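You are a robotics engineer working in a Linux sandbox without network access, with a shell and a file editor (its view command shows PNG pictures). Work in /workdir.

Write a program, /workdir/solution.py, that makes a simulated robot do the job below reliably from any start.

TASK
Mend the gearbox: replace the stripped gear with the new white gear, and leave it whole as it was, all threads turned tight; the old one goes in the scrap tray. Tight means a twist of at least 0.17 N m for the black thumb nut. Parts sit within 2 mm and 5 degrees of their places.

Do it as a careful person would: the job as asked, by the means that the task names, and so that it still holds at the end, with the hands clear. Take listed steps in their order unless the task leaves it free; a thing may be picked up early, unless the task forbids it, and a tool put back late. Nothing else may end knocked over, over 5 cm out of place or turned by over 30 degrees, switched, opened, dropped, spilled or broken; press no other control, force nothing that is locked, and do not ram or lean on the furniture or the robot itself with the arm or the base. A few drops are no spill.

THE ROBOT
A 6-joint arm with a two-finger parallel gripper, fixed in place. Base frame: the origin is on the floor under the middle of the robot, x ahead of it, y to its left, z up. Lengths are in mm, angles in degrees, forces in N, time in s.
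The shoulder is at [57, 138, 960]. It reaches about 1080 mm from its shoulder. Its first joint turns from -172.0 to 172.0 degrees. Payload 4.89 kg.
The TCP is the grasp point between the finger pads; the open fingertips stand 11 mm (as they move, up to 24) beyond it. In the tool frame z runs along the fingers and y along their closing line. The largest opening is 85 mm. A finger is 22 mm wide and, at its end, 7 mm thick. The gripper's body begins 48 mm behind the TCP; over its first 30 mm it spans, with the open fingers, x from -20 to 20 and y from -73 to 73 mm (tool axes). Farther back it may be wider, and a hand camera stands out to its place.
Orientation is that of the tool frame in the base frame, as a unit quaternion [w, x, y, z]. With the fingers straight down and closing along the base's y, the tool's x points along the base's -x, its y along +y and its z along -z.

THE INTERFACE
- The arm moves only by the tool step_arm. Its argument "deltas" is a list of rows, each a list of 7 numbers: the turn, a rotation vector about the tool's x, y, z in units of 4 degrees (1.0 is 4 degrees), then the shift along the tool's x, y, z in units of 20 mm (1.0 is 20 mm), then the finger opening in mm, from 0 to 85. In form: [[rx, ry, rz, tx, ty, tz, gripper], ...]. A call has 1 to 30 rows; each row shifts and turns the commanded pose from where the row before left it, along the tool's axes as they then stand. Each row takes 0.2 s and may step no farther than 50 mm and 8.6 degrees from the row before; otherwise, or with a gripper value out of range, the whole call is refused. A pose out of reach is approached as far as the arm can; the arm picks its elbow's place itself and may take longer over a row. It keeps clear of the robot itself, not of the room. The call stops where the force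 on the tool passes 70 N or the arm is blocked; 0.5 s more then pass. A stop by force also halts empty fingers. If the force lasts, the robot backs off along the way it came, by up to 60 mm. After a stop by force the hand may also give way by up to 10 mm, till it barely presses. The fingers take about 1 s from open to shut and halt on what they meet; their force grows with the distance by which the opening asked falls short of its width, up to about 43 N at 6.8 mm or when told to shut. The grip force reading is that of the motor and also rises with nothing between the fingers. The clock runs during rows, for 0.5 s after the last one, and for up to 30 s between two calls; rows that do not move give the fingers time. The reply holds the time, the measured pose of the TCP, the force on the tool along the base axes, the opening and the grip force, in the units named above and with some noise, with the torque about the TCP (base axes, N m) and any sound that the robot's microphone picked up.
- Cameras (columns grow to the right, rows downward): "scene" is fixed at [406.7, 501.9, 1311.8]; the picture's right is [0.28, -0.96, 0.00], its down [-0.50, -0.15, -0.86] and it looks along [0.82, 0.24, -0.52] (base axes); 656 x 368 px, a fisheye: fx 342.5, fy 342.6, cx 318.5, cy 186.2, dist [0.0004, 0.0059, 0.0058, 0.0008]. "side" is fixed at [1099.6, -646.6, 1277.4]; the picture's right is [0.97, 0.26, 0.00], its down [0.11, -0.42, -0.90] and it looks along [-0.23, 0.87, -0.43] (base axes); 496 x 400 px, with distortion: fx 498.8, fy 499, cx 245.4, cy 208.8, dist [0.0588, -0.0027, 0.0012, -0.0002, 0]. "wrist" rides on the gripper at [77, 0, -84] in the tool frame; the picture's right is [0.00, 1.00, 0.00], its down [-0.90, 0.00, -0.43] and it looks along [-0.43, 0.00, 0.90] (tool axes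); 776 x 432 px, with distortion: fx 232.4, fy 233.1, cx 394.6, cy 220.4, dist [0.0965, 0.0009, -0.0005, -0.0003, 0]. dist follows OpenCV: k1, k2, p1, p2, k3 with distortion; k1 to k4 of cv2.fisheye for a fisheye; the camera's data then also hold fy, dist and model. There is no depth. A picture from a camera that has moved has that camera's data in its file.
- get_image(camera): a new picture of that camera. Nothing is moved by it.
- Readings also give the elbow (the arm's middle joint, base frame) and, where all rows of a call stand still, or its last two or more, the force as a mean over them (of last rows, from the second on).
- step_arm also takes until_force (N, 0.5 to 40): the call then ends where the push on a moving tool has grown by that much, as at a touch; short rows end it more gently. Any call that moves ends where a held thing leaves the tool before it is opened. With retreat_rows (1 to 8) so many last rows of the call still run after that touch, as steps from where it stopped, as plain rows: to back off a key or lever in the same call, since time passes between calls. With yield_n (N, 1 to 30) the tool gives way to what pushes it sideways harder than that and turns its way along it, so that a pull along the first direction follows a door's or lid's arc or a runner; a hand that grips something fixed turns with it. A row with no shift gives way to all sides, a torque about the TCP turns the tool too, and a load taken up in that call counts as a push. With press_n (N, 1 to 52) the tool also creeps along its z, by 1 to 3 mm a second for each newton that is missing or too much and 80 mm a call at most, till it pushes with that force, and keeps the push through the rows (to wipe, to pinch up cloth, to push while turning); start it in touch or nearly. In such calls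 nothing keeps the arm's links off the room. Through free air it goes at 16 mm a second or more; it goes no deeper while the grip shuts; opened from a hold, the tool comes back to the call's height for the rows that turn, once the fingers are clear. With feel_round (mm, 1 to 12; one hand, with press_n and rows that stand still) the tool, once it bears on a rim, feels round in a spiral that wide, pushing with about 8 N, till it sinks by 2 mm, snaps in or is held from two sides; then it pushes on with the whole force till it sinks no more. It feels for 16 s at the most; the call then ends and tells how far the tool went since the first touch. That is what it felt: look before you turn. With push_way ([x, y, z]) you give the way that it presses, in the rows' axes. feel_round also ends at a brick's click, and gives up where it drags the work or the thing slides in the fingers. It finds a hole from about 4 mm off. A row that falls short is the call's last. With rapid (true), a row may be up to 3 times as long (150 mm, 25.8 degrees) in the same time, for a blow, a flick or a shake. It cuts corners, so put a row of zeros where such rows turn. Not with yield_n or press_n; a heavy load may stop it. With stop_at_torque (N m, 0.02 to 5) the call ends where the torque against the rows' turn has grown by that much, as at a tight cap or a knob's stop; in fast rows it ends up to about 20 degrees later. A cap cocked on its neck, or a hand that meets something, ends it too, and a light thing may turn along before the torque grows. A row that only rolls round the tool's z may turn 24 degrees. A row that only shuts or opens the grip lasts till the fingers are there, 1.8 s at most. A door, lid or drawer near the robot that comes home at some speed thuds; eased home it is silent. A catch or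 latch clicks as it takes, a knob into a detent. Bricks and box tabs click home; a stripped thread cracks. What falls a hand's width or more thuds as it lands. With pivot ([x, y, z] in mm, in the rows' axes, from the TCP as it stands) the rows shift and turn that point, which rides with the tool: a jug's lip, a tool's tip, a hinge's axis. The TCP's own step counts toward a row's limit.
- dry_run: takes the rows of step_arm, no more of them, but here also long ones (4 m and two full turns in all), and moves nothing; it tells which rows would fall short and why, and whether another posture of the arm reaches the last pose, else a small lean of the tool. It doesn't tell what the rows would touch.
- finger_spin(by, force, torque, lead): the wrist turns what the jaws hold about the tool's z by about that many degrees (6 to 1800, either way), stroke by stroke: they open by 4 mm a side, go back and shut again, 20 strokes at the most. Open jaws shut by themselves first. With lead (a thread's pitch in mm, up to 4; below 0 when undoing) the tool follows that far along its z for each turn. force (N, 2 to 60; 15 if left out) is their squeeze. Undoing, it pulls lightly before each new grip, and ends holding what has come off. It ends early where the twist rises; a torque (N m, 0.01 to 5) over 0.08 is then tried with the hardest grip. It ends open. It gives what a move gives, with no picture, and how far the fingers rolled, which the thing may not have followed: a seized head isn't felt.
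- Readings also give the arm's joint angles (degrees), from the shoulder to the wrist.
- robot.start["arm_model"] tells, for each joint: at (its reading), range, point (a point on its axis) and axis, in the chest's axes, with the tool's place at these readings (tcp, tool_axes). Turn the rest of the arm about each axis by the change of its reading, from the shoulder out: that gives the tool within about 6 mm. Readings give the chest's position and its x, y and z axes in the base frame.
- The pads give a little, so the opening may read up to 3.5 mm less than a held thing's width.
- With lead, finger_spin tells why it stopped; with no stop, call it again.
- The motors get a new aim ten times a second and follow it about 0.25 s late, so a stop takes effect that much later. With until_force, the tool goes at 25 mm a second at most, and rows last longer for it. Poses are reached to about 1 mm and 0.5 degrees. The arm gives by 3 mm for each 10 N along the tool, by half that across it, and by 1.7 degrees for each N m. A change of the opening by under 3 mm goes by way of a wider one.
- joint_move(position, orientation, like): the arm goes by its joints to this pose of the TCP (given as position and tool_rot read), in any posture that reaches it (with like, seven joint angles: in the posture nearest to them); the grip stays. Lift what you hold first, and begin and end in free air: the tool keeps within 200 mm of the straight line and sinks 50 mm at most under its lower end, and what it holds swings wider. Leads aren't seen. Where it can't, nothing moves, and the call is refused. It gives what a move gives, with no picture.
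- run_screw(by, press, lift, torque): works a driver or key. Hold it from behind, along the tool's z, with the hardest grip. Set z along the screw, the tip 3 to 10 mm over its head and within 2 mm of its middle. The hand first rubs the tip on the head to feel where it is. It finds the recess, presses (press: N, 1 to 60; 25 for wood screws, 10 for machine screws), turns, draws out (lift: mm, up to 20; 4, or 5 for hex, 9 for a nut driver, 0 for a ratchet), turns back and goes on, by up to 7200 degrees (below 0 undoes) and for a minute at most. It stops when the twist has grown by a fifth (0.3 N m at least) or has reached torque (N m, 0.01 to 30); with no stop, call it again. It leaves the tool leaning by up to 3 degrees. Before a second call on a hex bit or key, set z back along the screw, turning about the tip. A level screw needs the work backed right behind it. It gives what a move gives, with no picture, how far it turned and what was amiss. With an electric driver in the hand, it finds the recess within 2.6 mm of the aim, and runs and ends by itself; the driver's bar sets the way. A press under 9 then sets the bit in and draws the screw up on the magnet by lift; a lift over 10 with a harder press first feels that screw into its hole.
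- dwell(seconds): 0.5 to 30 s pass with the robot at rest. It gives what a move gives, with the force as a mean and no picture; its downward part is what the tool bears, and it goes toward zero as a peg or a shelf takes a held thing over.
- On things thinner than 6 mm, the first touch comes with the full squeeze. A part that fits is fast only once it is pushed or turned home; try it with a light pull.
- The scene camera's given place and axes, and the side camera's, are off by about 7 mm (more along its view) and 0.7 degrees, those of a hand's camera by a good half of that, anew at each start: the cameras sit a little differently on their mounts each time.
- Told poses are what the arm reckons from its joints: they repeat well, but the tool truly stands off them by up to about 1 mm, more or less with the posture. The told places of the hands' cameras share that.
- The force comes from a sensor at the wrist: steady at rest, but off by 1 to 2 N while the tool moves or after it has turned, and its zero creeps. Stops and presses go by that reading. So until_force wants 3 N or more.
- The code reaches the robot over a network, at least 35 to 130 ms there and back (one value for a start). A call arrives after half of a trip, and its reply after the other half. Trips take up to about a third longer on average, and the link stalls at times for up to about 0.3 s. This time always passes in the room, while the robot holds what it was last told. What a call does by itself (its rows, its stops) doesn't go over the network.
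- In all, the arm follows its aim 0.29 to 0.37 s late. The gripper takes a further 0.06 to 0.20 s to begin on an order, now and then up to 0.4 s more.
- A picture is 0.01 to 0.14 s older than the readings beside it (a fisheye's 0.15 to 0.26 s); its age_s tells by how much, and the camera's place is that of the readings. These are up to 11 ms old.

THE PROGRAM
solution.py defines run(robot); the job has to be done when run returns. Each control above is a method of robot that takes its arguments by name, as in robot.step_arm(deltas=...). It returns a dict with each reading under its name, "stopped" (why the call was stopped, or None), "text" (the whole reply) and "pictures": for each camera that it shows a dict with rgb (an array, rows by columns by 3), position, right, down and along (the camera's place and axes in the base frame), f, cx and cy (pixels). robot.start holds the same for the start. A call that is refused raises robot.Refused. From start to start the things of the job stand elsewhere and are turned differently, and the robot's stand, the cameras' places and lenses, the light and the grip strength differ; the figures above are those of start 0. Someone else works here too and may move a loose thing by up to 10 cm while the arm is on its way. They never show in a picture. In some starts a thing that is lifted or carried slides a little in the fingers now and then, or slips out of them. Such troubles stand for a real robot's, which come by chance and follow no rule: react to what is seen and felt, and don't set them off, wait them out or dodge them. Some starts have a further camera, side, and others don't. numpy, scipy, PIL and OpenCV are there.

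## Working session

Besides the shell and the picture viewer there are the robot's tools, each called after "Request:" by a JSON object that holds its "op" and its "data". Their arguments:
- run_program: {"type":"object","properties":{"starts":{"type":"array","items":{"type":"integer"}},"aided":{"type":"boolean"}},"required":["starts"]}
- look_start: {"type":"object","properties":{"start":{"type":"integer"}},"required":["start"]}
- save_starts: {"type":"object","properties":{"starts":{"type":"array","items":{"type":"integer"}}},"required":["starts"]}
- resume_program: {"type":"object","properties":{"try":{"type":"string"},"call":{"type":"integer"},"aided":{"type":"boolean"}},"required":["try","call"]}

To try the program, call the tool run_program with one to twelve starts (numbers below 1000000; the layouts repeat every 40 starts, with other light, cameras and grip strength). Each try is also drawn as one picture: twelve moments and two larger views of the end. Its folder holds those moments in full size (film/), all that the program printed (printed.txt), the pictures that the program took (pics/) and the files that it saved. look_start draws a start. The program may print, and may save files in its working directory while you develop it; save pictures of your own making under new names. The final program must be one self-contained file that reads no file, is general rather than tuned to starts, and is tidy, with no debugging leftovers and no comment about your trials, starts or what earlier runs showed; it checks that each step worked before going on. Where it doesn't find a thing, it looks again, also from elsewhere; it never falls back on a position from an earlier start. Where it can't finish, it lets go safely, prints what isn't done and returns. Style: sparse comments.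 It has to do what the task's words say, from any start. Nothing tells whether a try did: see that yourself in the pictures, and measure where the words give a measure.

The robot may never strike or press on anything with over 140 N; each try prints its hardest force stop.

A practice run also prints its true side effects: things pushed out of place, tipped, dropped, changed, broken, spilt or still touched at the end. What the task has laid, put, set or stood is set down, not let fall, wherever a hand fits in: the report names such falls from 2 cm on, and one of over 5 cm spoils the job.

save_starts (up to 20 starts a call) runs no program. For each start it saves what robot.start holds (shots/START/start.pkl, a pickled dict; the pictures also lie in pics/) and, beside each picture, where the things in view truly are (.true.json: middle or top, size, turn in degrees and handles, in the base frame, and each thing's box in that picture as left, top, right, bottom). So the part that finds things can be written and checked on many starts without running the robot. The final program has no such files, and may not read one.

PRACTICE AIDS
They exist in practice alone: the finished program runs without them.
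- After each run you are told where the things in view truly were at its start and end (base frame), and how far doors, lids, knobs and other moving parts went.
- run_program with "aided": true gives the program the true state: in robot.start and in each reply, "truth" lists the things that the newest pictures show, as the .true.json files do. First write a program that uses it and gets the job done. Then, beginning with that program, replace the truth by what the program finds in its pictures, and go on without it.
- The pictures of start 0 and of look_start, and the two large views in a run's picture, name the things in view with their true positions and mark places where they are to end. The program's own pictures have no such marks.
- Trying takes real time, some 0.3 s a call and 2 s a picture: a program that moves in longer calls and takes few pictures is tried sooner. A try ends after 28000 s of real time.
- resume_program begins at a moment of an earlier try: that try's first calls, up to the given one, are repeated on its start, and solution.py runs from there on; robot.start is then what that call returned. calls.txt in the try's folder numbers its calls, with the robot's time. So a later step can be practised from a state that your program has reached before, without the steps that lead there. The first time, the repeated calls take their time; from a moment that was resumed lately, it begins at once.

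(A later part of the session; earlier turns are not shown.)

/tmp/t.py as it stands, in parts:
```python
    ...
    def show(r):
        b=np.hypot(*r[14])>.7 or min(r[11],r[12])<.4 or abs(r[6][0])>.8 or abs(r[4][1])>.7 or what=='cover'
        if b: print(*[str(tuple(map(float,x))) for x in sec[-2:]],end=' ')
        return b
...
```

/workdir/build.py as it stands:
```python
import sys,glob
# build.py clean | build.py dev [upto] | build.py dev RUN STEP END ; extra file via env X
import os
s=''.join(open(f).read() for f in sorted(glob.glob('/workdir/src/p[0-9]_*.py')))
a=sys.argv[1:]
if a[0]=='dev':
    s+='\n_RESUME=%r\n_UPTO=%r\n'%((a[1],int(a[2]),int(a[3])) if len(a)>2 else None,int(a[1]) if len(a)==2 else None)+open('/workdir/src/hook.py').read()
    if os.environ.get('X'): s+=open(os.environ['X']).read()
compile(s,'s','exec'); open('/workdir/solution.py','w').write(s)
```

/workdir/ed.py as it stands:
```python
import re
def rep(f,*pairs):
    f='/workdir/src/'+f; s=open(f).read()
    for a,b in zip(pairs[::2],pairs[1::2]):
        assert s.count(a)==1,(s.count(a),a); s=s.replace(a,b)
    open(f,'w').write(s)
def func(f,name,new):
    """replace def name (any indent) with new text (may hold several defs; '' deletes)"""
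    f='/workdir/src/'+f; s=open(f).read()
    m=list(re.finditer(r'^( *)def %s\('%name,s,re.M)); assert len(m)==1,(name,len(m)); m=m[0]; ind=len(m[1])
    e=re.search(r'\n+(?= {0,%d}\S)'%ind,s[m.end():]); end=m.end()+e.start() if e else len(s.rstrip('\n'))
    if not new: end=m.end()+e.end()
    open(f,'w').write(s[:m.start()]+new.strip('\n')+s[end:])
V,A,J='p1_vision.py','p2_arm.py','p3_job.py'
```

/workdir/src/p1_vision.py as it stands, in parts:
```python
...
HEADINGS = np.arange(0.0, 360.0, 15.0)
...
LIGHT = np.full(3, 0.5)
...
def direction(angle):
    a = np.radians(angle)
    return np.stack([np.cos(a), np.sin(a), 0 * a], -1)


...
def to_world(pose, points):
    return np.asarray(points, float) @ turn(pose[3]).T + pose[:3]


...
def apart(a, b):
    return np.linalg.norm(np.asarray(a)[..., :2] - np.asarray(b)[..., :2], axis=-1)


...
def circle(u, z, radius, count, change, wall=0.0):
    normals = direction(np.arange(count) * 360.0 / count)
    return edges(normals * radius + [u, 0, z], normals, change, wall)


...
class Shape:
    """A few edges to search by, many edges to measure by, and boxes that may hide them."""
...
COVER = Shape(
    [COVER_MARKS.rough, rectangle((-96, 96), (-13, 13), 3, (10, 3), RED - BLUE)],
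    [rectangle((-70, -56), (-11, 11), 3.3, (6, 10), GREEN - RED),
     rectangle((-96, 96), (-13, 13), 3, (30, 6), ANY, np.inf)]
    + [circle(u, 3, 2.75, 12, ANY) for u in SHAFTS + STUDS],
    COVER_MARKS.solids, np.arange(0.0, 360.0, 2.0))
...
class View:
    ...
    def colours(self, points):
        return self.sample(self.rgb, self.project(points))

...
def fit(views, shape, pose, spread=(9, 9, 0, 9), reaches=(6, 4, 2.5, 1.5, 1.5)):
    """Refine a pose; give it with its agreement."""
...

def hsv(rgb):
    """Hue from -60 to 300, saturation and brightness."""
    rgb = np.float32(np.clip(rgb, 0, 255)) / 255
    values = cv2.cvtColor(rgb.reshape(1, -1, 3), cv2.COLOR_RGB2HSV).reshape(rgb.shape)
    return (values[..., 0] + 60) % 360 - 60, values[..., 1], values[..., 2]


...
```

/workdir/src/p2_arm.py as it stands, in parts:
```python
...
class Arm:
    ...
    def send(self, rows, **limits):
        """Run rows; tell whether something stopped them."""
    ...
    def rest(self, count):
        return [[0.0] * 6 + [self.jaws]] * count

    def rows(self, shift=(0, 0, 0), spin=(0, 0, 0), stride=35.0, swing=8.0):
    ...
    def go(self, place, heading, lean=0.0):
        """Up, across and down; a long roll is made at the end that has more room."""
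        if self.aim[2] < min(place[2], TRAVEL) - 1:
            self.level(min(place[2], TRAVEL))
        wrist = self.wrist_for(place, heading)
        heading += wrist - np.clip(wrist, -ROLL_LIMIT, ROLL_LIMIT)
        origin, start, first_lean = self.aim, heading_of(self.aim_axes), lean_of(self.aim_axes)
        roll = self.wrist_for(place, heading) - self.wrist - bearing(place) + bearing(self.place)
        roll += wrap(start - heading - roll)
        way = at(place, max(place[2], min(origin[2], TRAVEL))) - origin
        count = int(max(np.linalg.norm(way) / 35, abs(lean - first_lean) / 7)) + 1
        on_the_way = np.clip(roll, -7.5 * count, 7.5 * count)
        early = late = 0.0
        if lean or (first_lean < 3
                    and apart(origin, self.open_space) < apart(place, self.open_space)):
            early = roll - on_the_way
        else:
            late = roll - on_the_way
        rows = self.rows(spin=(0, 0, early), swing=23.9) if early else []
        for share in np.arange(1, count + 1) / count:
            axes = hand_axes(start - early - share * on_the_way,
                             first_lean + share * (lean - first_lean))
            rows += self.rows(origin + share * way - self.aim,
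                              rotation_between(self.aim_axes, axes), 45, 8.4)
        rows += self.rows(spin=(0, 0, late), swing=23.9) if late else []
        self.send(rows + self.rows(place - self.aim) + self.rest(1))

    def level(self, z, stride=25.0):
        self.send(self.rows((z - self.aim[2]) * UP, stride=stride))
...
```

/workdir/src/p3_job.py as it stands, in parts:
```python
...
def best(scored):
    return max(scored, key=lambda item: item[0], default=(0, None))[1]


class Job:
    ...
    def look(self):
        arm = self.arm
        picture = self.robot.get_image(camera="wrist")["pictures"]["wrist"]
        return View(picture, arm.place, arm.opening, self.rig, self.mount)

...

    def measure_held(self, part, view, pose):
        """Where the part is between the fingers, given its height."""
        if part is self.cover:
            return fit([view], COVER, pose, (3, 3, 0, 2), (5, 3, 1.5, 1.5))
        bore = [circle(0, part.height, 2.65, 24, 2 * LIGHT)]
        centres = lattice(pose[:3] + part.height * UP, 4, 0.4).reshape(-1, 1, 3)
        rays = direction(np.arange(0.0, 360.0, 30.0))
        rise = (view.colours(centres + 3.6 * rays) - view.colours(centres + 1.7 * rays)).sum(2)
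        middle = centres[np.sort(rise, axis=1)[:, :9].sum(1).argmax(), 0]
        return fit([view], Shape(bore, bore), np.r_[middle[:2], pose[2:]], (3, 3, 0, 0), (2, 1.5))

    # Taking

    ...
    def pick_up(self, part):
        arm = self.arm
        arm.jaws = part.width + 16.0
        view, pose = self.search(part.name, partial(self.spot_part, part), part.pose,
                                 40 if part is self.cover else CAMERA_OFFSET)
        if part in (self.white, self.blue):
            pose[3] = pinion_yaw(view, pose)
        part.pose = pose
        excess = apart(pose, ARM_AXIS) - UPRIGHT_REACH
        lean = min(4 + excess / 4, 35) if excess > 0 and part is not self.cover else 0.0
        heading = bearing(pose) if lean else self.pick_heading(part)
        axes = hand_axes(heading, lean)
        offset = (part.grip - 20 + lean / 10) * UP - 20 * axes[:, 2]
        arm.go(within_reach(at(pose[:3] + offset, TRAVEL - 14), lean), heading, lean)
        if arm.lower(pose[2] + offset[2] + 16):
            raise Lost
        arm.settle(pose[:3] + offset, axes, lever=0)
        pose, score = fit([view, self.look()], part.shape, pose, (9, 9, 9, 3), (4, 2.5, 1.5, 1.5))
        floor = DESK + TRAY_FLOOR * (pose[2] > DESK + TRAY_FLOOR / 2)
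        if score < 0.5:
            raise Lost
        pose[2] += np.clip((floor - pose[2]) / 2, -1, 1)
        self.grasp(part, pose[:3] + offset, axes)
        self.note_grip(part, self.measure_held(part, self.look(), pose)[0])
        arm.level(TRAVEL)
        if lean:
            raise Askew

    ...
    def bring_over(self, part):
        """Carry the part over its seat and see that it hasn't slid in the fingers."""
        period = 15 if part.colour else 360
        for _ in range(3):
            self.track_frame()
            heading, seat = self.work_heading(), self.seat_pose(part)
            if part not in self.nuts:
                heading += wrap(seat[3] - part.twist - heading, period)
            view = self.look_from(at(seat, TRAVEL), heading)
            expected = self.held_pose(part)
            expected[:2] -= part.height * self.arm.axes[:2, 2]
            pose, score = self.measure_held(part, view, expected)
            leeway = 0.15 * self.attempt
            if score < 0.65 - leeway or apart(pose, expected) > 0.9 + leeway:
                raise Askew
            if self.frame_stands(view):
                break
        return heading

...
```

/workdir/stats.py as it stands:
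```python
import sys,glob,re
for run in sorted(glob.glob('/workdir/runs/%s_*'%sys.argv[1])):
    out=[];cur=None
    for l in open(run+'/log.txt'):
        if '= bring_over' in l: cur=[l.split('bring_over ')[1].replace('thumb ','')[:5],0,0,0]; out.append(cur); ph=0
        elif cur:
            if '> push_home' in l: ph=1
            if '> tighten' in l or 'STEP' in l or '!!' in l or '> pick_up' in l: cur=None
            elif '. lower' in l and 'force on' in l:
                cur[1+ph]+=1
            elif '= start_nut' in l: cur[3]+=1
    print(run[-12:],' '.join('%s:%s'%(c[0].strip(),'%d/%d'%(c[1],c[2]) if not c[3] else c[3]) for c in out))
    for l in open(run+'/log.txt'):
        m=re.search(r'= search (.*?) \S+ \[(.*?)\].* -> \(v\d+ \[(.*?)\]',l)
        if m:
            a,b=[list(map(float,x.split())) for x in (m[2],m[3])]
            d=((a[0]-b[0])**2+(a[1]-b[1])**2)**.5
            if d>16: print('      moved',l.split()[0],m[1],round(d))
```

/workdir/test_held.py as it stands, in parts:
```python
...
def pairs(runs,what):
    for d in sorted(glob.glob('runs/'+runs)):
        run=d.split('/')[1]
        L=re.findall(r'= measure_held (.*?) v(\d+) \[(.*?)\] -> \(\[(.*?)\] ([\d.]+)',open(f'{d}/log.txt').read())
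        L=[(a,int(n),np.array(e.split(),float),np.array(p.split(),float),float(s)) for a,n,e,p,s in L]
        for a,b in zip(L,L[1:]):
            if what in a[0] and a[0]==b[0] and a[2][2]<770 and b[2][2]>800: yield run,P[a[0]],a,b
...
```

```bash
cd /workdir; cat > /tmp/e.py <<'E'
import sys; sys.path.insert(0,'/workdir')
from ed import *
rep(V,'''def hsv(rgb):''','''def find_bore(view, pose, height, heading):
    """Centre a round part on its bore, which is sought along `heading`."""
    shifts = [(x, y, height) for x in np.arange(-6, 6.1, 0.3) for y in (-0.5, 0, 0.5)]
    centres = to_world(np.r_[pose[:3], heading], shifts)[:, None]
    rays = direction(HEADINGS)
    rise = (view.colours(centres + 3.6 * rays) - view.colours(centres + 1.7 * rays)).sum(2)
    middle = centres[(rise / (abs(rise) + 15)).sum(1).argmax(), 0]
    bore = [circle(0, height, 2.65, 24, 2 * LIGHT)]
    return fit([view], Shape(bore, bore), np.r_[middle[:2], pose[2:]], (0.5, 0.5, 0, 0), (2, 1.5))


def hsv(rgb):''')
func(J,'measure_held','''    def measure_held(self, part, view, pose):
        """Where the part is between the fingers; `pose`, centred in them, if that doesn't show."""
        across = self.arm.axes[:, 1]
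        pose = pose - np.r_[across, 0] * ((pose[:3] - self.arm.place) @ across)
        if part is self.cover:
            fits = [fit([view], COVER, pose + (0, 0, z, 0), (3, 3, 0, 2), (5, 3, 1.5, 1.5))
                    for z in (0, -3, 3, -6, 6)]
        else:
            fits = [find_bore(view, pose, part.height, self.arm.heading)]
        return best([(0.6, pose)] + [(score - 0.1 * (abs(found[2] - pose[2]) > 1), found)
                                     for found, score in fits])
''')
rep(J,"self.measure_held(part, self.look(), pose)[0]","self.measure_held(part, self.look(), pose)",
'''            pose, score = self.measure_held(part, view, expected)
            leeway = 0.15 * self.attempt
            if score < 0.65 - leeway or apart(pose, expected) > 0.9 + leeway:
                raise Askew
''','''            slide = (self.measure_held(part, view, expected) - expected)[:3]
            if np.linalg.norm(slide) < 1:
                part.in_hand += slide @ self.arm.axes / 2
            elif self.attempt < 3:
                raise Askew
''')
E
python /tmp/e.py; python build.py dev; grep -E "^(41[0-9]|42[0-9]|43[0-9]|44[0-9]|45[0-5]) " runs/018_start18/log.txt | grep -vE "TRUE (blue|green|strip|white|new|gearbox|scrap)" | cut -c1-170 | tail -42;  grep -E "^(36[2-9]|37[0-5]) " runs/018_start35/log.txt | grep -vE "TRUE (blue|black|strip|white|new|gearbox|scrap)" | cut -c1-170 
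```

```text
425 780 > search left thumb nut f [474.8  685.06 749.7  464.9 ] 77.00
426 783       . go 12 (526.10 627.50 885.10) q6 87.60 F [-0.69, -1.12, 0.31] T [0.19, 0.0, -0.09] o 40.30 0.00  
427 783    TRUE black thumb nut (475.0, 685.0, 750.0, -64.0, 0)
427 783   = fit (v427) S48 [474.8  685.06 752.     0.  ] -> ([474.47 685.68 752.    -6.94] 1.00)
427 783   = search left thumb nut f [474.8  685.06 749.7  464.9 ] -> (v427 [474.47 685.68 752.    -6.94])
428 785       . go 5 (470.50 681.80 871.50) q6 85.60 F [-0.8, -1.1, 0.1] T [0.17, -0.07, -0.07] o 40.30 0.00  
429 789       . lower 16 (470.80 681.60 794.60) q6 85.60 F [-0.2, 0.1, 0.0] T [-0.02, -0.03, 0.01] o 40.30 0.10  
430 790       . settle 2 (473.30 685.20 794.50) q6 85.70 F [-0.2, 0.5, -0.6] T [-0.08, -0.02, -0.02] o 40.30 0.10  
431 791       . settle 2 (474.30 685.20 794.20) q6 86.10 F [-0.2, -0.2, 0.1] T [0.02, -0.01, -0.01] o 40.30 0.00  
432 792       . settle 2 (474.30 685.20 794.20) q6 86.10 F [-0.4, 0.4, -0.2] T [-0.05, -0.05, -0.01] o 40.30 0.00  
433 792   = fit (v427 v433) S48 [474.47 685.68 752.    -6.94] -> ([474.45 685.59 750.53  -6.93] 1.00)
434 794       . settle 2 (474.90 685.80 794.70) q6 86.00 F [-0.2, 0.1, -0.4] T [-0.01, -0.02, -0.01] o 40.30 0.10  
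435 795       . settle 2 (474.90 685.90 794.70) q6 86.60 F [-0.2, 0.1, -0.1] T [-0.01, -0.01, -0.01] o 40.30 0.10  
436 796       . settle 2 (473.70 686.00 794.50) q6 86.20 F [-0.1, 0.2, -0.6] T [-0.03, -0.01, -0.02] o 40.30 0.00  
437 798       . lower 6 (473.90 685.90 777.20) q6 86.20 F [0.3, 0.1, 0.5] T [-0.01, 0.04, 0.01] o 40.30 0.10  
438 799       . grip 1 (473.90 685.90 777.20) q6 86.20 F [0.24, 0.16, 0.21] T [-0.02, 0.08, 0.01] o 0.00 30.60  
438 799 !! Lost @close_on:963 (left thumb nut)
439 801       . grip 1 (473.90 685.90 777.20) q6 86.20 F [0.27, 0.08, 0.31] T [-0.02, 0.05, 0.01] o 38.10 0.00  
440 803       . level 5 (473.90 685.10 885.80) q6 86.10 F [0.2, -0.1, 0.3] T [0.01, 0.03, 0.0] o 38.10 0.10  
440 803 > pick_up left thumb nut
440 803 > search left thumb nut f [474.47 685.68 752.    -6.94] 77.00
441 804       . go 5 (529.30 630.60 885.90) q6 88.60 F [0.01, -0.28, 0.43] T [-0.01, -0.03, 0.0] o 40.00 0.10  
442 804    TRUE black thumb nut (404.0, 737.0, 750.0, -65.0, 0)
442 804    TRUE black thumb nut (786.0, 392.0, 820.0, -60.0, 0)
443 808       . go 11 (474.10 683.90 1047.00) q6 -9.70 F [0.53, 2.45, -0.01] T [-0.35, 0.04, 0.13] o 40.00 0.10  
444 808   = fit (v444) S48 [402.47 733.68 752.     0.  ] -> ([403.65 736.33 752.     9.29] 0.97)
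444 808   = fit (v444) S48 [594.47 913.68 752.     0.  ] -> ([590.24 910.84 752.    16.1 ] 0.79)
444 808   = fit (v444) S48 [705.47 760.68 752.     0.  ] -> ([710.75 761.78 752.    -0.6 ] 0.69)
444 808   = fit (v444) S48 [753.47 451.68 752.     0.  ] -> ([749.05 450.19 752.     6.09] 0.58)
444 808   = fit (v444) S48 [717.47 475.68 752.     0.  ] -> ([715.39 476.16 752.    -5.7 ] 0.67)
445 810       . go 10 (470.30 696.80 885.80) q6 80.10 F [0.46, 0.61, 0.27] T [-0.04, 0.02, 0.02] o 40.00 0.00  
446 810   = fit (v446) S48 [403.65 736.33 752.     0.  ] -> ([403.42 737.17 752.     5.66] 1.00)
446 810   = search left thumb nut f [474.47 685.68 752.    -6.94] -> (v446 [403.42 737.17 752.     5.66])
447 813       . go 7 (403.60 736.50 871.30) q6 154.70 F [-0.2, -1.3, 0.9] T [0.18, 0.01, -0.07] o 40.00 0.00  
448 817       . lower 16 (403.80 736.50 795.10) q6 154.70 F [-0.3, -0.1, -0.2] T [0.02, -0.04, 0.0] o 40.00 0.00  
449 818       . settle 2 (403.60 737.80 795.00) q6 154.70 F [-0.3, -0.2, -0.1] T [0.03, -0.04, 0.0] o 40.00 0.10  
450 819       . settle 2 (403.90 736.80 795.00) q6 154.70 F [0.1, -0.2, -0.6] T [0.03, 0.02, 0.0] o 40.00 0.00  
451 820       . settle 2 (402.70 736.50 795.10) q6 154.70 F [-0.2, -0.1, -0.4] T [0.02, -0.02, 0.0] o 40.00 0.00  
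452 820   = fit (v446 v452) S48 [403.42 737.17 752.     5.66] -> ([403.57 737.16 750.29   4.35] 0.97)
453 822       . settle 2 (403.30 737.70 795.20) q6 155.20 F [0.2, -0.3, 0.0] T [0.03, 0.03, 0.0] o 40.00 0.00  
454 823       . settle 2 (403.80 736.60 794.10) q6 154.90 F [-0.2, -0.3, -0.1] T [0.03, -0.02, 0.0] o 40.00 0.00  
455 824       . settle 2 (403.70 736.60 794.50) q6 154.90 F [-0.3, 0.0, -0.3] T [0.01, -0.04, 0.0] o 40.00 0.00  
362 661       . level 5 (613.70 453.00 885.50) q6 57.70 F [0.2, -0.1, -0.4] T [0.01, 0.04, -0.01] o 27.60 0.00  
362 661   = set_down green gear 750.00 5 -> True
362 661   = park green gear -> True
362 661 > pick_up green gear
362 661 > search green gear f [618.53 457.24 750.51  90.64] 77.00
363 663       . go 8 (674.10 511.00 886.10) q6 -14.80 F [0.35, 0.18, -3.75] T [-0.01, -0.04, 0.11] o 29.50 0.00  
364 663    TRUE green gear (613.0, 454.0, 750.0, 16.0, 0)
364 663   = search green gear f [618.53 457.24 750.51  90.64] -> (v364 [613.53 453.64 752.     0.38])
365 666       . go 11 (614.20 452.90 872.40) q6 148.30 F [-0.5, 0.1, 3.4] T [-0.02, -0.01, -0.09] o 29.50 0.00  
366 670       . lower 15 (613.50 452.80 799.30) q6 148.30 F [0.0, 0.0, 0.2] T [0.01, 0.0, 0.0] o 29.50 0.00  
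367 671       . settle 2 (613.10 453.70 799.10) q6 148.40 F [-0.1, -0.2, 0.1] T [0.03, -0.01, 0.0] o 29.50 0.00  
368 672       . settle 2 (614.00 453.40 799.20) q6 147.90 F [-0.5, -0.6, -0.6] T [0.08, -0.08, 0.0] o 29.50 0.00  
369 673       . settle 2 (614.00 453.50 799.20) q6 147.90 F [-0.3, 0.0, -0.4] T [0.0, -0.04, 0.0] o 29.50 0.10  
370 673    TRUE green gear (583.0, 538.0, 750.0, 15.0, 0)
370 673   = fit (v364 v370) S72 [613.53 453.64 752.     0.38] -> ([613.57 453.7  751.64   0.73] 0.14)
370 673 !! Lost @pick_up:1052 (green gear)
371 675       . grip 1 (614.00 453.50 799.20) q6 147.90 F [-0.19, -0.37, -0.28] T [0.04, -0.03, 0.0] o 33.60 0.10  
372 676       . level 4 (614.20 453.50 885.80) q6 147.90 F [-0.1, -0.1, -0.3] T [0.03, -0.01, -0.01] o 33.60 0.00  
372 676 > pick_up green gear
372 676 > search green gear f [613.53 453.64 752.     0.38] 77.00
373 679       . go 11 (668.60 507.10 885.50) q6 -14.80 F [0.92, -0.09, -7.11] T [0.04, 0.01, 0.21] o 29.50 0.10  
375 681       . go 5 (658.30 555.90 885.10) q6 18.40 F [0.82, 0.09, -6.24] T [0.05, 0.01, 0.17] o 29.50 0.10  
```

```bash
cd /workdir; cat > /tmp/e.py <<'E'
import sys; sys.path.insert(0,'/workdir')
from ed import *
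rep(A,'''        self.send(rows + self.rows(place - self.aim) + self.rest(1))
''','''        self.send(rows + self.rows(place - self.aim) + self.rest(1))
        self.aim = self.place + np.clip(self.aim - self.place, -0.7, 0.7)
''')
E
python /tmp/e.py; python build.py dev; python stats.py 018
```

```text
/018_start16 white:0/1 blue:0/1 green:0/1 cover:0/1 right:1 left:1
/018_start18 white:0/1 blue:0/1 green:0/1 cover:0/1 right:1 left:1
      moved 446 left thumb nut 88
/018_start26 white:0/1 blue:0/1 green:0/1 cover:0/1 right:1 left:1
/018_start28 white:0/5 blue:0/1 green:0/1 cover:0/1 right:1 left:1
/018_start29 white:0/1 blue:2/1 green:0/1 cover:0/1 right:1 left:1
/018_start30 white:1/1 blue:0/1 green:0/1 cover:0/1 right:1 left:1
/018_start31 white:0/4
/018_start32 white:0/1 blue:0/1 green:0/1 cover:0/1 right:1 left:1
/018_start33 white:0/1 blue:0/1 green:0/1 cover:0/1 right:1 left:1
/018_start34 white:0/1 blue:0/1 green:0/1 cover:0/1 right:1 left:1
/018_start35 white:0/1 blue:0/1 green:0/1 cover:1/1 right:1 left:1
      moved 376 green gear 89
/018_start36 white:0/1 blue:0/1 green:0/1 cover:0/1 right:1 left:1
```

Request:
{"op": "run_program", "data": {"starts": [31,37,38,39,40,41,42,43,44,45,46,47], "aided": true}}

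```text
start 31: the program ran to its end; ended at 885 s after 483 calls; force stops 0; side effects: none; picture: runs/019_start31/film.png
truly, at the start (base frame, mm): gearbox frame middle [571.0, 486.0, 788.0], turned -48.0 degrees; gearbox cover middle [571.0, 486.0, 824.0], turned -48.0 degrees; white gear middle [410.0, 655.0, 768.0], turned -167.0 degrees; blue gear middle [579.0, 478.0, 805.0], turned -48.0 degrees; green gear middle [602.0, 452.0, 809.0], turned -48.0 degrees; black thumb nut middle [514.0, 549.0, 826.0], turned -48.0 degrees; black thumb nut middle [628.0, 423.0, 826.0], turned -48.0 degrees; stripped gear middle [557.0, 504.0, 801.0], turned -48.0 degrees; tray scrap top [727.0, 331.0, 754.0], turned -33.0 degrees; scrap tray middle [727.0, 331.0, 760.0], turned -33.0 degrees
truly, at the end (base frame, mm): gearbox frame middle [571.0, 486.0, 788.0], turned -48.0 degrees; gearbox cover middle [571.0, 487.0, 824.0], turned -48.0 degrees; white gear middle [556.0, 504.0, 801.0], turned -154.0 degrees; blue gear middle [578.0, 478.0, 805.0], turned -49.0 degrees; green gear middle [601.0, 453.0, 809.0], turned -122.0 degrees; black thumb nut middle [514.0, 550.0, 826.0], turned 130.0 degrees; black thumb nut middle [628.0, 423.0, 826.0], turned -119.0 degrees; stripped gear middle [729.0, 334.0, 768.0], turned 0.0 degrees; tray scrap top [727.0, 331.0, 754.0], turned -33.0 degrees; white knight middle [747.0, 660.0, 770.0], turned 59.0 degrees; white rook middle [737.0, 671.0, 770.0], turned -16.0 degrees; white bishop middle [759.0, 650.0, 771.0], turned -16.0 degrees; white queen middle [769.0, 639.0, 772.0], turned -33.0 degrees; white king middle [780.0, 628.0, 773.0], turned -45.0 degrees; white bishop middle [791.0, 617.0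, 771.0], turned -19.0 degrees; white knight middle [802.0, 606.0, 770.0], turned 49.0 degrees
truly, parts that move: carton lid turns from 0 (shut) to 150 (open) degrees: -0 at the start, -0 to -0 on the way, -0 at the end; clock start and pause key slides from 0 (shut) to 2 (open) mm: -0 at the start, -0 to -0 on the way, -0 at the end; clock lever turns from -4 (shut) to 4 (open) degrees: 3.5 at the start, 3.5 to 3.5 on the way, 3.5 at the end
325 Lost @pick_up:1065 (right thumb nut)
end 483 884.8

start 37: the program ran to its end; ended at 869 s after 473 calls; force stops 0; side effects: none; picture: runs/019_start37/film.png
truly, at the start (base frame, mm): gearbox frame middle [642.0, 474.0, 788.0], turned -48.0 degrees; gearbox cover middle [642.0, 474.0, 824.0], turned -48.0 degrees; white gear middle [480.0, 642.0, 768.0], turned 78.0 degrees; blue gear middle [649.0, 466.0, 805.0], turned -48.0 degrees; green gear middle [672.0, 440.0, 809.0], turned -48.0 degrees; black thumb nut middle [584.0, 537.0, 826.0], turned -48.0 degrees; black thumb nut middle [699.0, 411.0, 826.0], turned -48.0 degrees; stripped gear middle [628.0, 493.0, 801.0], turned -48.0 degrees; tray scrap top [833.0, 370.0, 754.0], turned -29.0 degrees
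truly, at the end (base frame, mm): gearbox frame middle [642.0, 475.0, 788.0], turned -48.0 degrees; gearbox cover middle [641.0, 475.0, 824.0], turned -48.0 degrees; white gear middle [626.0, 492.0, 801.0], turned 132.0 degrees; blue gear middle [649.0, 467.0, 805.0], turned -19.0 degrees; green gear middle [672.0, 441.0, 809.0], turned -75.0 degrees; black thumb nut middle [585.0, 538.0, 826.0], turned 85.0 degrees; black thumb nut middle [698.0, 411.0, 826.0], turned 110.0 degrees; stripped gear middle [831.0, 369.0, 768.0], turned 155.0 degrees; tray scrap top [833.0, 370.0, 754.0], turned -29.0 degrees; scrap tray middle [833.0, 370.0, 760.0], turned -29.0 degrees; white knight middle [818.0, 660.0, 770.0], turned 59.0 degrees; white rook middle [808.0, 671.0, 770.0], turned -16.0 degrees; white queen middle [840.0, 639.0, 772.0], turned -33.0 degrees; white bishop middle [829.0, 650.0, 771.0], turned -16.0 degrees; white king middle [851.0, 628.0, 773.0], turned -45.0 degrees; white bishop middle [862.0, 617.0, 771.0], turned -19.0 degrees
truly, parts that move: carton lid turns from 0 (shut) to 150 (open) degrees: -0 at the start, -0 to -0 on the way, -0 at the end; clock start and pause key slides from 0 (shut) to 2 (open) mm: -0 at the start, -0 to -0 on the way, -0 at the end; clock lever turns from -4 (shut) to 4 (open) degrees: 3.5 at the start, 3.5 to 3.5 on the way, 3.5 at the end; clock plus one minute key slides from 0 (shut) to 2 (open) mm: -0 at the start, -0 to -0 on the way, -0 at the end; clock reset key slides from 0 (shut) to 2 (open) mm: -0 at the start, -0 to -0 on the way, -0 at the end
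end 473 868.8

start 38: the program ran to its end; ended at 849 s after 460 calls; force stops 0; side effects: none; picture: runs/019_start38/film.png
truly, at the start (base frame, mm): gearbox frame middle [620.0, 466.0, 788.0], turned -1.0 degrees; gearbox cover middle [620.0, 466.0, 824.0], turned -1.0 degrees; white gear middle [387.0, 570.0, 768.0], turned 175.0 degrees; blue gear middle [632.0, 466.0, 805.0], turned -1.0 degrees; green gear middle [666.0, 466.0, 809.0], turned -1.0 degrees; black thumb nut middle [535.0, 467.0, 826.0], turned -1.0 degrees; black thumb nut middle [705.0, 466.0, 826.0], turned -1.0 degrees; stripped gear middle [597.0, 469.0, 801.0], turned -1.0 degrees; tray scrap top [693.0, 259.0, 754.0], turned -68.0 degrees; spares tray middle [410.0, 620.0, 754.0], turned -35.0 degrees
truly, at the end (base frame, mm): gearbox frame middle [621.0, 467.0, 788.0], turned 0.0 degrees; gearbox cover middle [621.0, 468.0, 824.0], turned -1.0 degrees; white gear middle [598.0, 468.0, 801.0], turned 2.0 degrees; blue gear middle [632.0, 467.0, 805.0], turned -3.0 degrees; green gear middle [666.0, 467.0, 809.0], turned -16.0 degrees; black thumb nut middle [536.0, 468.0, 826.0], turned 145.0 degrees; black thumb nut middle [706.0, 467.0, 826.0], turned 119.0 degrees; stripped gear middle [690.0, 260.0, 768.0], turned 120.0 degrees; tray scrap top [693.0, 259.0, 754.0], turned -68.0 degrees; white rook middle [737.0, 601.0, 770.0], turned -16.0 degrees; white knight middle [747.0, 589.0, 770.0], turned 59.0 degrees; white bishop middle [759.0, 579.0, 771.0], turned -16.0 degrees; white queen middle [769.0, 569.0, 772.0], turned -33.0 degrees; white king middle [780.0, 557.0, 773.0], turned -45.0 degrees; white pawn middle [759.0, 601.0, 768.0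], turned -46.0 degrees; white pawn middle [770.0, 591.0, 768.0], turned -19.0 degrees
truly, parts that move: carton lid turns from 0 (shut) to 150 (open) degrees: -0 at the start, -0 to -0 on the way, -0 at the end; clock start and pause key slides from 0 (shut) to 2 (open) mm: -0 at the start, -0 to -0 on the way, -0 at the end; clock lever turns from -4 (shut) to 4 (open) degrees: 3.5 at the start, 3.5 to 3.5 on the way, 3.5 at the end; far chessboard half turns from 180 (shut) to 0 (open) degrees: -0 at the start, -0 to -0 on the way, -0 at the end
end 460 848.9

start 39: the program ran to its end; ended at 878 s after 476 calls; force stops 0; side effects: none; picture: runs/019_start39/film.png
truly, at the start (base frame, mm): gearbox frame middle [688.0, 581.0, 788.0], turned -46.0 degrees; gearbox cover middle [688.0, 581.0, 824.0], turned -46.0 degrees; white gear middle [426.0, 661.0, 768.0], turned 113.0 degrees; blue gear middle [695.0, 573.0, 805.0], turned -46.0 degrees; green gear middle [719.0, 548.0, 809.0], turned -46.0 degrees; black thumb nut middle [629.0, 642.0, 826.0], turned -46.0 degrees; black thumb nut middle [746.0, 519.0, 826.0], turned -46.0 degrees; stripped gear middle [673.0, 599.0, 801.0], turned -46.0 degrees; tray scrap top [573.0, 478.0, 754.0], turned -168.0 degrees; scrap tray middle [573.0, 478.0, 760.0], turned -168.0 degrees
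truly, at the end (base frame, mm): gearbox frame middle [688.0, 581.0, 788.0], turned -46.0 degrees; gearbox cover middle [688.0, 581.0, 824.0], turned -46.0 degrees; white gear middle [672.0, 597.0, 801.0], turned 134.0 degrees; blue gear middle [696.0, 573.0, 805.0], turned 27.0 degrees; green gear middle [720.0, 548.0, 809.0], turned -93.0 degrees; black thumb nut middle [629.0, 642.0, 826.0], turned 15.0 degrees; black thumb nut middle [747.0, 519.0, 826.0], turned -7.0 degrees; stripped gear middle [562.0, 475.0, 768.0], turned 105.0 degrees; tray scrap top [573.0, 478.0, 754.0], turned -168.0 degrees; white queen middle [769.0, 639.0, 772.0], turned -33.0 degrees; white knight middle [747.0, 660.0, 770.0], turned 59.0 degrees; white bishop middle [759.0, 650.0, 771.0], turned -16.0 degrees; white rook middle [737.0, 671.0, 770.0], turned -16.0 degrees; white king middle [780.0, 628.0, 773.0], turned -45.0 degrees; white bishop middle [791.0, 617.0, 771.0], turned -19.0 degrees; white pawn middle [770.0, 661.0, 768.0], turned -19.0 degrees
truly, parts that move: carton lid turns from 0 (shut) to 150 (open) degrees: -0 at the start, -0 to -0 on the way, -0 at the end; clock start and pause key slides from 0 (shut) to 2 (open) mm: -0 at the start, -0 to -0 on the way, -0 at the end; clock lever turns from -4 (shut) to 4 (open) degrees: 3.5 at the start, 3.5 to 3.5 on the way, 3.5 at the end; clock plus one minute key slides from 0 (shut) to 2 (open) mm: -0 at the start, -0 to -0 on the way, -0 at the end; far chessboard half turns from 180 (shut) to 0 (open) degrees: -0 at the start, -0 to -0 on the way, -0 at the end
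end 476 877.9

start 40: the program ran to its end; ended at 844 s after 464 calls; force stops 0; side effects: none; picture: runs/019_start40/film.png
truly, at the start (base frame, mm): gearbox frame middle [763.0, 435.0, 788.0], turned -74.0 degrees; gearbox cover middle [763.0, 435.0, 824.0], turned -74.0 degrees; white gear middle [633.0, 661.0, 768.0], turned -3.0 degrees; blue gear middle [766.0, 424.0, 805.0], turned -74.0 degrees; green gear middle [775.0, 391.0, 809.0], turned -74.0 degrees; black thumb nut middle [739.0, 516.0, 826.0], turned -74.0 degrees; black thumb nut middle [786.0, 353.0, 826.0], turned -74.0 degrees; stripped gear middle [758.0, 458.0, 801.0], turned -74.0 degrees; tray scrap top [899.0, 287.0, 754.0], turned -52.0 degrees
truly, at the end (base frame, mm): gearbox frame middle [763.0, 435.0, 788.0], turned -74.0 degrees; gearbox cover middle [763.0, 435.0, 824.0], turned -74.0 degrees; white gear middle [757.0, 457.0, 801.0], turned -149.0 degrees; blue gear middle [766.0, 424.0, 805.0], turned -147.0 degrees; green gear middle [776.0, 391.0, 809.0], turned -58.0 degrees; black thumb nut middle [739.0, 517.0, 826.0], turned 70.0 degrees; black thumb nut middle [787.0, 353.0, 826.0], turned 93.0 degrees; stripped gear middle [899.0, 287.0, 768.0], turned 91.0 degrees; tray scrap top [899.0, 287.0, 754.0], turned -52.0 degrees; scrap tray middle [899.0, 287.0, 760.0], turned -52.0 degrees; white queen middle [946.0, 604.0, 772.0], turned -33.0 degrees; white king middle [957.0, 593.0, 773.0], turned -45.0 degrees; white bishop middle [968.0, 582.0, 771.0], turned -19.0 degrees; white bishop middle [935.0, 615.0, 771.0], turned -16.0 degrees; white knight middle [924.0, 625.0, 770.0], turned 59.0 degrees; white knight middle [979.0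, 571.0, 770.0], turned 49.0 degrees
truly, parts that move: carton lid turns from 0 (shut) to 150 (open) degrees: -0 at the start, -0 to -0 on the way, -0 at the end
end 464 843.8

start 41: the program ran to its end; ended at 908 s after 494 calls; force stops 0; side effects: none; picture: runs/019_start41/film.png
truly, at the start (base frame, mm): gearbox frame middle [619.0, 412.0, 788.0], turned -70.0 degrees; gearbox cover middle [619.0, 412.0, 824.0], turned -70.0 degrees; white gear middle [518.0, 615.0, 768.0], turned 33.0 degrees; blue gear middle [623.0, 401.0, 805.0], turned -70.0 degrees; green gear middle [635.0, 369.0, 809.0], turned -70.0 degrees; black thumb nut middle [590.0, 492.0, 826.0], turned -70.0 degrees; black thumb nut middle [648.0, 332.0, 826.0], turned -70.0 degrees; stripped gear middle [613.0, 434.0, 801.0], turned -70.0 degrees; tray scrap top [789.0, 280.0, 754.0], turned -44.0 degrees; scrap tray middle [789.0, 280.0, 760.0], turned -44.0 degrees
truly, at the end (base frame, mm): gearbox frame middle [619.0, 413.0, 788.0], turned -70.0 degrees; gearbox cover middle [620.0, 413.0, 824.0], turned -70.0 degrees; white gear middle [611.0, 435.0, 801.0], turned -69.0 degrees; blue gear middle [623.0, 402.0, 805.0], turned -69.0 degrees; green gear middle [635.0, 370.0, 809.0], turned -115.0 degrees; black thumb nut middle [590.0, 493.0, 826.0], turned 103.0 degrees; black thumb nut middle [649.0, 333.0, 826.0], turned -163.0 degrees; stripped gear middle [789.0, 280.0, 768.0], turned 75.0 degrees; tray scrap top [789.0, 280.0, 754.0], turned -44.0 degrees; scrap tray middle [789.0, 280.0, 760.0], turned -44.0 degrees; white king middle [815.0, 593.0, 773.0], turned -45.0 degrees; white queen middle [804.0, 604.0, 772.0], turned -33.0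 degrees; white bishop middle [827.0, 582.0, 771.0], turned -19.0 degrees; white knight middle [838.0, 571.0, 770.0], turned 49.0 degrees; white rook middle [848.0, 560.0, 770.0], turned -53.0 degrees; wooden piece tray middle [882.0, 437.0, 757.0], turned -41.0 degrees
truly, parts that move: carton lid turns from 0 (shut) to 150 (open) degrees: -0 at the start, -0 to -0 on the way, -0 at the end; clock start and pause key slides from 0 (shut) to 2 (open) mm: -0 at the start, -0 to -0 on the way, -0 at the end; clock lever turns from -4 (shut) to 4 (open) degrees: 3.5 at the start, 3.5 to 3.5 on the way, 3.5 at the end
end 494 908.0

start 42: the program ran to its end; ended at 810 s after 470 calls; force stops 0; side effects: none; picture: runs/019_start42/film.png
truly, at the start (base frame, mm): gearbox frame middle [771.0, 470.0, 788.0], turned -61.0 degrees; gearbox cover middle [771.0, 470.0, 824.0], turned -61.0 degrees; white gear middle [591.0, 590.0, 768.0], turned 117.0 degrees; blue gear middle [776.0, 460.0, 805.0], turned -61.0 degrees; green gear middle [793.0, 430.0, 809.0], turned -61.0 degrees; black thumb nut middle [730.0, 545.0, 826.0], turned -61.0 degrees; black thumb nut middle [812.0, 395.0, 826.0], turned -61.0 degrees; stripped gear middle [762.0, 491.0, 801.0], turned -61.0 degrees; tray scrap top [774.0, 222.0, 754.0], turned -47.0 degrees; scrap tray middle [774.0, 222.0, 760.0], turned -47.0 degrees
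truly, at the end (base frame, mm): gearbox frame middle [772.0, 471.0, 788.0], turned -61.0 degrees; gearbox cover middle [772.0, 471.0, 824.0], turned -61.0 degrees; white gear middle [761.0, 491.0, 801.0], turned 12.0 degrees; blue gear middle [778.0, 461.0, 805.0], turned -64.0 degrees; green gear middle [794.0, 431.0, 809.0], turned -43.0 degrees; black thumb nut middle [731.0, 545.0, 826.0], turned 101.0 degrees; black thumb nut middle [813.0, 396.0, 826.0], turned 92.0 degrees; stripped gear middle [777.0, 220.0, 768.0], turned -90.0 degrees; tray scrap top [774.0, 222.0, 754.0], turned -47.0 degrees; white knight middle [853.0, 554.0, 770.0], turned 59.0 degrees; white queen middle [875.0, 533.0, 772.0], turned -33.0 degrees; white bishop middle [865.0, 544.0, 771.0], turned -16.0 degrees; white rook middle [843.0, 565.0, 770.0], turned -16.0 degrees; white king middle [886.0, 522.0, 773.0], turned -45.0 degrees; white bishop middle [897.0, 511.0, 771.0], turned -19.0 degrees; white pawn middle [876.0, 555.0, 768.0], turned -19.0 degrees
truly, parts that move: carton lid turns from 0 (shut) to 150 (open) degrees: -0 at the start, -0 to -0 on the way, -0 at the end
end 470 810.1

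start 43: the program ran to its end; ended at 840 s after 471 calls; force stops 0; side effects: none; picture: runs/019_start43/film.png
truly, at the start (base frame, mm): gearbox frame middle [748.0, 445.0, 788.0], turned -44.0 degrees; gearbox cover middle [748.0, 445.0, 824.0], turned -44.0 degrees; white gear middle [567.0, 540.0, 768.0], turned 28.0 degrees; blue gear middle [756.0, 437.0, 805.0], turned -44.0 degrees; green gear middle [781.0, 413.0, 809.0], turned -44.0 degrees; black thumb nut middle [687.0, 504.0, 826.0], turned -44.0 degrees; black thumb nut middle [809.0, 386.0, 826.0], turned -44.0 degrees; stripped gear middle [733.0, 463.0, 801.0], turned -44.0 degrees; tray scrap top [837.0, 199.0, 754.0], turned -43.0 degrees; spares tray middle [530.0, 510.0, 754.0], turned -45.0 degrees
truly, at the end (base frame, mm): gearbox frame middle [748.0, 445.0, 788.0], turned -44.0 degrees; gearbox cover middle [749.0, 445.0, 824.0], turned -44.0 degrees; white gear middle [732.0, 461.0, 801.0], turned 59.0 degrees; blue gear middle [756.0, 437.0, 805.0], turned -40.0 degrees; green gear middle [781.0, 413.0, 809.0], turned -60.0 degrees; black thumb nut middle [687.0, 504.0, 826.0], turned 130.0 degrees; black thumb nut middle [809.0, 386.0, 826.0], turned -51.0 degrees; stripped gear middle [834.0, 197.0, 768.0], turned 112.0 degrees; tray scrap top [837.0, 199.0, 754.0], turned -43.0 degrees; white knight middle [853.0, 554.0, 770.0], turned 59.0 degrees; white rook middle [843.0, 565.0, 770.0], turned -16.0 degrees; white bishop middle [865.0, 544.0, 771.0], turned -16.0 degrees; white queen middle [875.0, 533.0, 772.0], turned -33.0 degrees; white king middle [886.0, 522.0, 773.0], turned -45.0 degrees; white bishop middle [897.0, 511.0, 771.0],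 turned -19.0 degrees; white pawn middle [865.0, 566.0, 768.0], turned -46.0 degrees
truly, parts that move: carton lid turns from 0 (shut) to 150 (open) degrees: -0 at the start, -0 to -0 on the way, -0 at the end; clock lever turns from -4 (shut) to 4 (open) degrees: 3.5 at the start, 3.5 to 3.5 on the way, 3.5 at the end
end 471 839.6

start 44: the program ran to its end; ended at 815 s after 465 calls; force stops 0; side effects: none; picture: runs/019_start44/film.png
truly, at the start (base frame, mm): gearbox frame middle [670.0, 456.0, 788.0], turned -26.0 degrees; gearbox cover middle [670.0, 456.0, 824.0], turned -26.0 degrees; white gear middle [612.0, 330.0, 764.0], turned 83.0 degrees; blue gear middle [680.0, 451.0, 805.0], turned -26.0 degrees; green gear middle [711.0, 436.0, 809.0], turned -26.0 degrees; black thumb nut middle [594.0, 494.0, 826.0], turned -26.0 degrees; black thumb nut middle [747.0, 419.0, 826.0], turned -26.0 degrees; stripped gear middle [651.0, 468.0, 801.0], turned -26.0 degrees; tray scrap top [792.0, 280.0, 754.0], turned -39.0 degrees
truly, at the end (base frame, mm): gearbox frame middle [671.0, 457.0, 788.0], turned -27.0 degrees; gearbox cover middle [671.0, 457.0, 824.0], turned -26.0 degrees; white gear middle [650.0, 468.0, 801.0], turned -57.0 degrees; blue gear middle [681.0, 452.0, 805.0], turned -13.0 degrees; green gear middle [711.0, 437.0, 809.0], turned -2.0 degrees; black thumb nut middle [595.0, 495.0, 826.0], turned 96.0 degrees; black thumb nut middle [747.0, 419.0, 826.0], turned -44.0 degrees; stripped gear middle [791.0, 280.0, 768.0], turned 75.0 degrees; tray scrap top [792.0, 280.0, 754.0], turned -39.0 degrees; white rook middle [772.0, 565.0, 770.0], turned -16.0 degrees; white knight middle [783.0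, 554.0, 770.0], turned 59.0 degrees; white bishop middle [794.0, 544.0, 771.0], turned -16.0 degrees; white queen middle [804.0, 533.0, 772.0], turned -33.0 degrees; white pawn middle [782.0, 577.0, 768.0], turned -52.0 degrees; white king middle [816.0, 522.0, 773.0], turned -45.0 degrees; white pawn middle [794.0, 566.0, 768.0], turned -46.0 degrees
truly, parts that move: carton lid turns from 0 (shut) to 150 (open) degrees: -0 at the start, -0 to -0 on the way, -0 at the end
end 465 814.6

start 45: the program ran to its end; ended at 962 s after 527 calls; force stops 0; side effects: none; picture: runs/019_start45/film.png
truly, at the start (base frame, mm): gearbox frame middle [740.0, 361.0, 788.0], turned -66.0 degrees; gearbox cover middle [740.0, 361.0, 824.0], turned -66.0 degrees; white gear middle [760.0, 530.0, 764.0], turned -85.0 degrees; blue gear middle [745.0, 350.0, 805.0], turned -66.0 degrees; green gear middle [758.0, 319.0, 809.0], turned -66.0 degrees; black thumb nut middle [706.0, 438.0, 826.0], turned -66.0 degrees; black thumb nut middle [774.0, 283.0, 826.0], turned -66.0 degrees; stripped gear middle [733.0, 383.0, 801.0], turned -66.0 degrees; tray scrap top [920.0, 263.0, 754.0], turned -32.0 degrees
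truly, at the end (base frame, mm): gearbox frame middle [740.0, 361.0, 788.0], turned -66.0 degrees; gearbox cover middle [740.0, 361.0, 824.0], turned -66.0 degrees; white gear middle [730.0, 382.0, 801.0], turned -172.0 degrees; blue gear middle [744.0, 351.0, 805.0], turned 7.0 degrees; green gear middle [758.0, 319.0, 809.0], turned -51.0 degrees; black thumb nut middle [706.0, 439.0, 826.0], turned 85.0 degrees; black thumb nut middle [774.0, 283.0, 826.0], turned 113.0 degrees; stripped gear middle [920.0, 263.0, 768.0], turned 75.0 degrees; tray scrap top [920.0, 263.0, 754.0], turned -32.0 degrees; scrap tray middle [920.0, 263.0, 760.0], turned -32.0 degrees; white queen middle [946.0, 533.0, 772.0], turned -33.0 degrees; white knight middle [924.0, 554.0, 770.0], turned 59.0 degrees; white bishop middle [935.0, 544.0, 771.0], turned -16.0 degrees; white king middle [957.0, 522.0, 773.0], turned -45.0 degrees; white rook middle [914.0, 565.0, 770.0], turned -16.0 degrees; white bishop middle [968.0, 511.0, 771.0], turned -19.0 degrees
truly, parts that move: carton lid turns from 0 (shut) to 150 (open) degrees: -0 at the start, -0 to -0 on the way, -0 at the end
320 Askew @bring_over:1136 (cover)
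341 Askew @bring_over:1136 (cover)
end 527 961.5

start 46: the program ran to its end; ended at 839 s after 459 calls; force stops 0; side effects: none; picture: runs/019_start46/film.png
truly, at the start (base frame, mm): gearbox frame middle [688.0, 399.0, 788.0], turned -101.0 degrees; gearbox cover middle [688.0, 399.0, 824.0], turned -101.0 degrees; white gear middle [548.0, 595.0, 768.0], turned 126.0 degrees; blue gear middle [686.0, 388.0, 805.0], turned -101.0 degrees; green gear middle [680.0, 354.0, 809.0], turned -101.0 degrees; black thumb nut middle [705.0, 483.0, 826.0], turned -101.0 degrees; black thumb nut middle [672.0, 316.0, 826.0], turned -101.0 degrees; stripped gear middle [695.0, 422.0, 801.0], turned -101.0 degrees; tray scrap top [806.0, 252.0, 754.0], turned 19.0 degrees
truly, at the end (base frame, mm): gearbox frame middle [689.0, 400.0, 788.0], turned -101.0 degrees; gearbox cover middle [689.0, 400.0, 824.0], turned -101.0 degrees; white gear middle [693.0, 422.0, 801.0], turned 77.0 degrees; blue gear middle [687.0, 389.0, 805.0], turned -97.0 degrees; green gear middle [680.0, 355.0, 809.0], turned -75.0 degrees; black thumb nut middle [705.0, 483.0, 826.0], turned 58.0 degrees; black thumb nut middle [673.0, 316.0, 826.0], turned -173.0 degrees; stripped gear middle [806.0, 253.0, 768.0], turned 90.0 degrees; tray scrap top [806.0, 252.0, 754.0], turned 19.0 degrees; scrap tray middle [806.0, 252.0, 760.0], turned 19.0 degrees; white queen middle [875.0, 534.0, 772.0], turned -33.0 degrees; white knight middle [853.0, 554.0, 770.0], turned 59.0 degrees; white bishop middle [864.0, 544.0, 771.0], turned -16.0 degrees; white rook middle [843.0, 566.0, 770.0], turned -16.0 degrees; white pawn middle [887.0, 544.0, 768.0], turned -67.0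 degrees; white pawn middle [876.0, 556.0, 768.0], turned -19.0 degrees
truly, parts that move: carton lid turns from 0 (shut) to 150 (open) degrees: -0 at the start, -0 to -0 on the way, -0 at the end; far chessboard half turns from 180 (shut) to 0 (open) degrees: -0 at the start, -0 to -0 on the way, -0 at the end
end 459 838.9

start 47: the program ran to its end; ended at 854 s after 471 calls; force stops 0; side effects: none; picture: runs/019_start47/film.png
truly, at the start (base frame, mm): gearbox frame middle [730.0, 503.0, 788.0], turned -46.0 degrees; gearbox cover middle [730.0, 503.0, 824.0], turned -46.0 degrees; white gear middle [555.0, 659.0, 768.0], turned 139.0 degrees; blue gear middle [738.0, 495.0, 805.0], turned -46.0 degrees; green gear middle [762.0, 470.0, 809.0], turned -46.0 degrees; black thumb nut middle [671.0, 564.0, 826.0], turned -46.0 degrees; black thumb nut middle [789.0, 442.0, 826.0], turned -46.0 degrees; stripped gear middle [715.0, 521.0, 801.0], turned -46.0 degrees; tray scrap top [894.0, 364.0, 754.0], turned -15.0 degrees
truly, at the end (base frame, mm): gearbox frame middle [730.0, 502.0, 788.0], turned -47.0 degrees; gearbox cover middle [730.0, 502.0, 824.0], turned -46.0 degrees; white gear middle [715.0, 519.0, 801.0], turned 133.0 degrees; blue gear middle [738.0, 494.0, 805.0], turned -46.0 degrees; green gear middle [762.0, 469.0, 809.0], turned -62.0 degrees; black thumb nut middle [672.0, 564.0, 826.0], turned 102.0 degrees; black thumb nut middle [789.0, 441.0, 826.0], turned -35.0 degrees; stripped gear middle [885.0, 359.0, 768.0], turned 120.0 degrees; tray scrap top [894.0, 364.0, 754.0], turned -15.0 degrees; white knight middle [889.0, 660.0, 770.0], turned 59.0 degrees; white rook middle [878.0, 671.0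, 770.0], turned -16.0 degrees; white bishop middle [900.0, 650.0, 771.0], turned -16.0 degrees; white queen middle [911.0, 639.0, 772.0], turned -33.0 degrees; white king middle [922.0, 628.0, 773.0], turned -45.0 degrees; white bishop middle [933.0, 617.0, 771.0], turned -19.0 degrees; white knight middle [944.0, 606.0, 770.0], turned 49.0 degrees
truly, parts that move: carton lid turns from 0 (shut) to 150 (open) degrees: -0 at the start, -0 to -0 on the way, -0 at the end; clock lever turns from -4 (shut) to 4 (open) degrees: 3.5 at the start, 3.5 to 3.5 on the way, 3.5 at the end; clock start and pause key slides from 0 (shut) to 2 (open) mm: -0 at the start, -0 to -0 on the way, -0 at the end; clock plus one minute key slides from 0 (shut) to 2 (open) mm: -0 at the start, -0 to -0 on the way, -0 at the end
end 471 854.4
```

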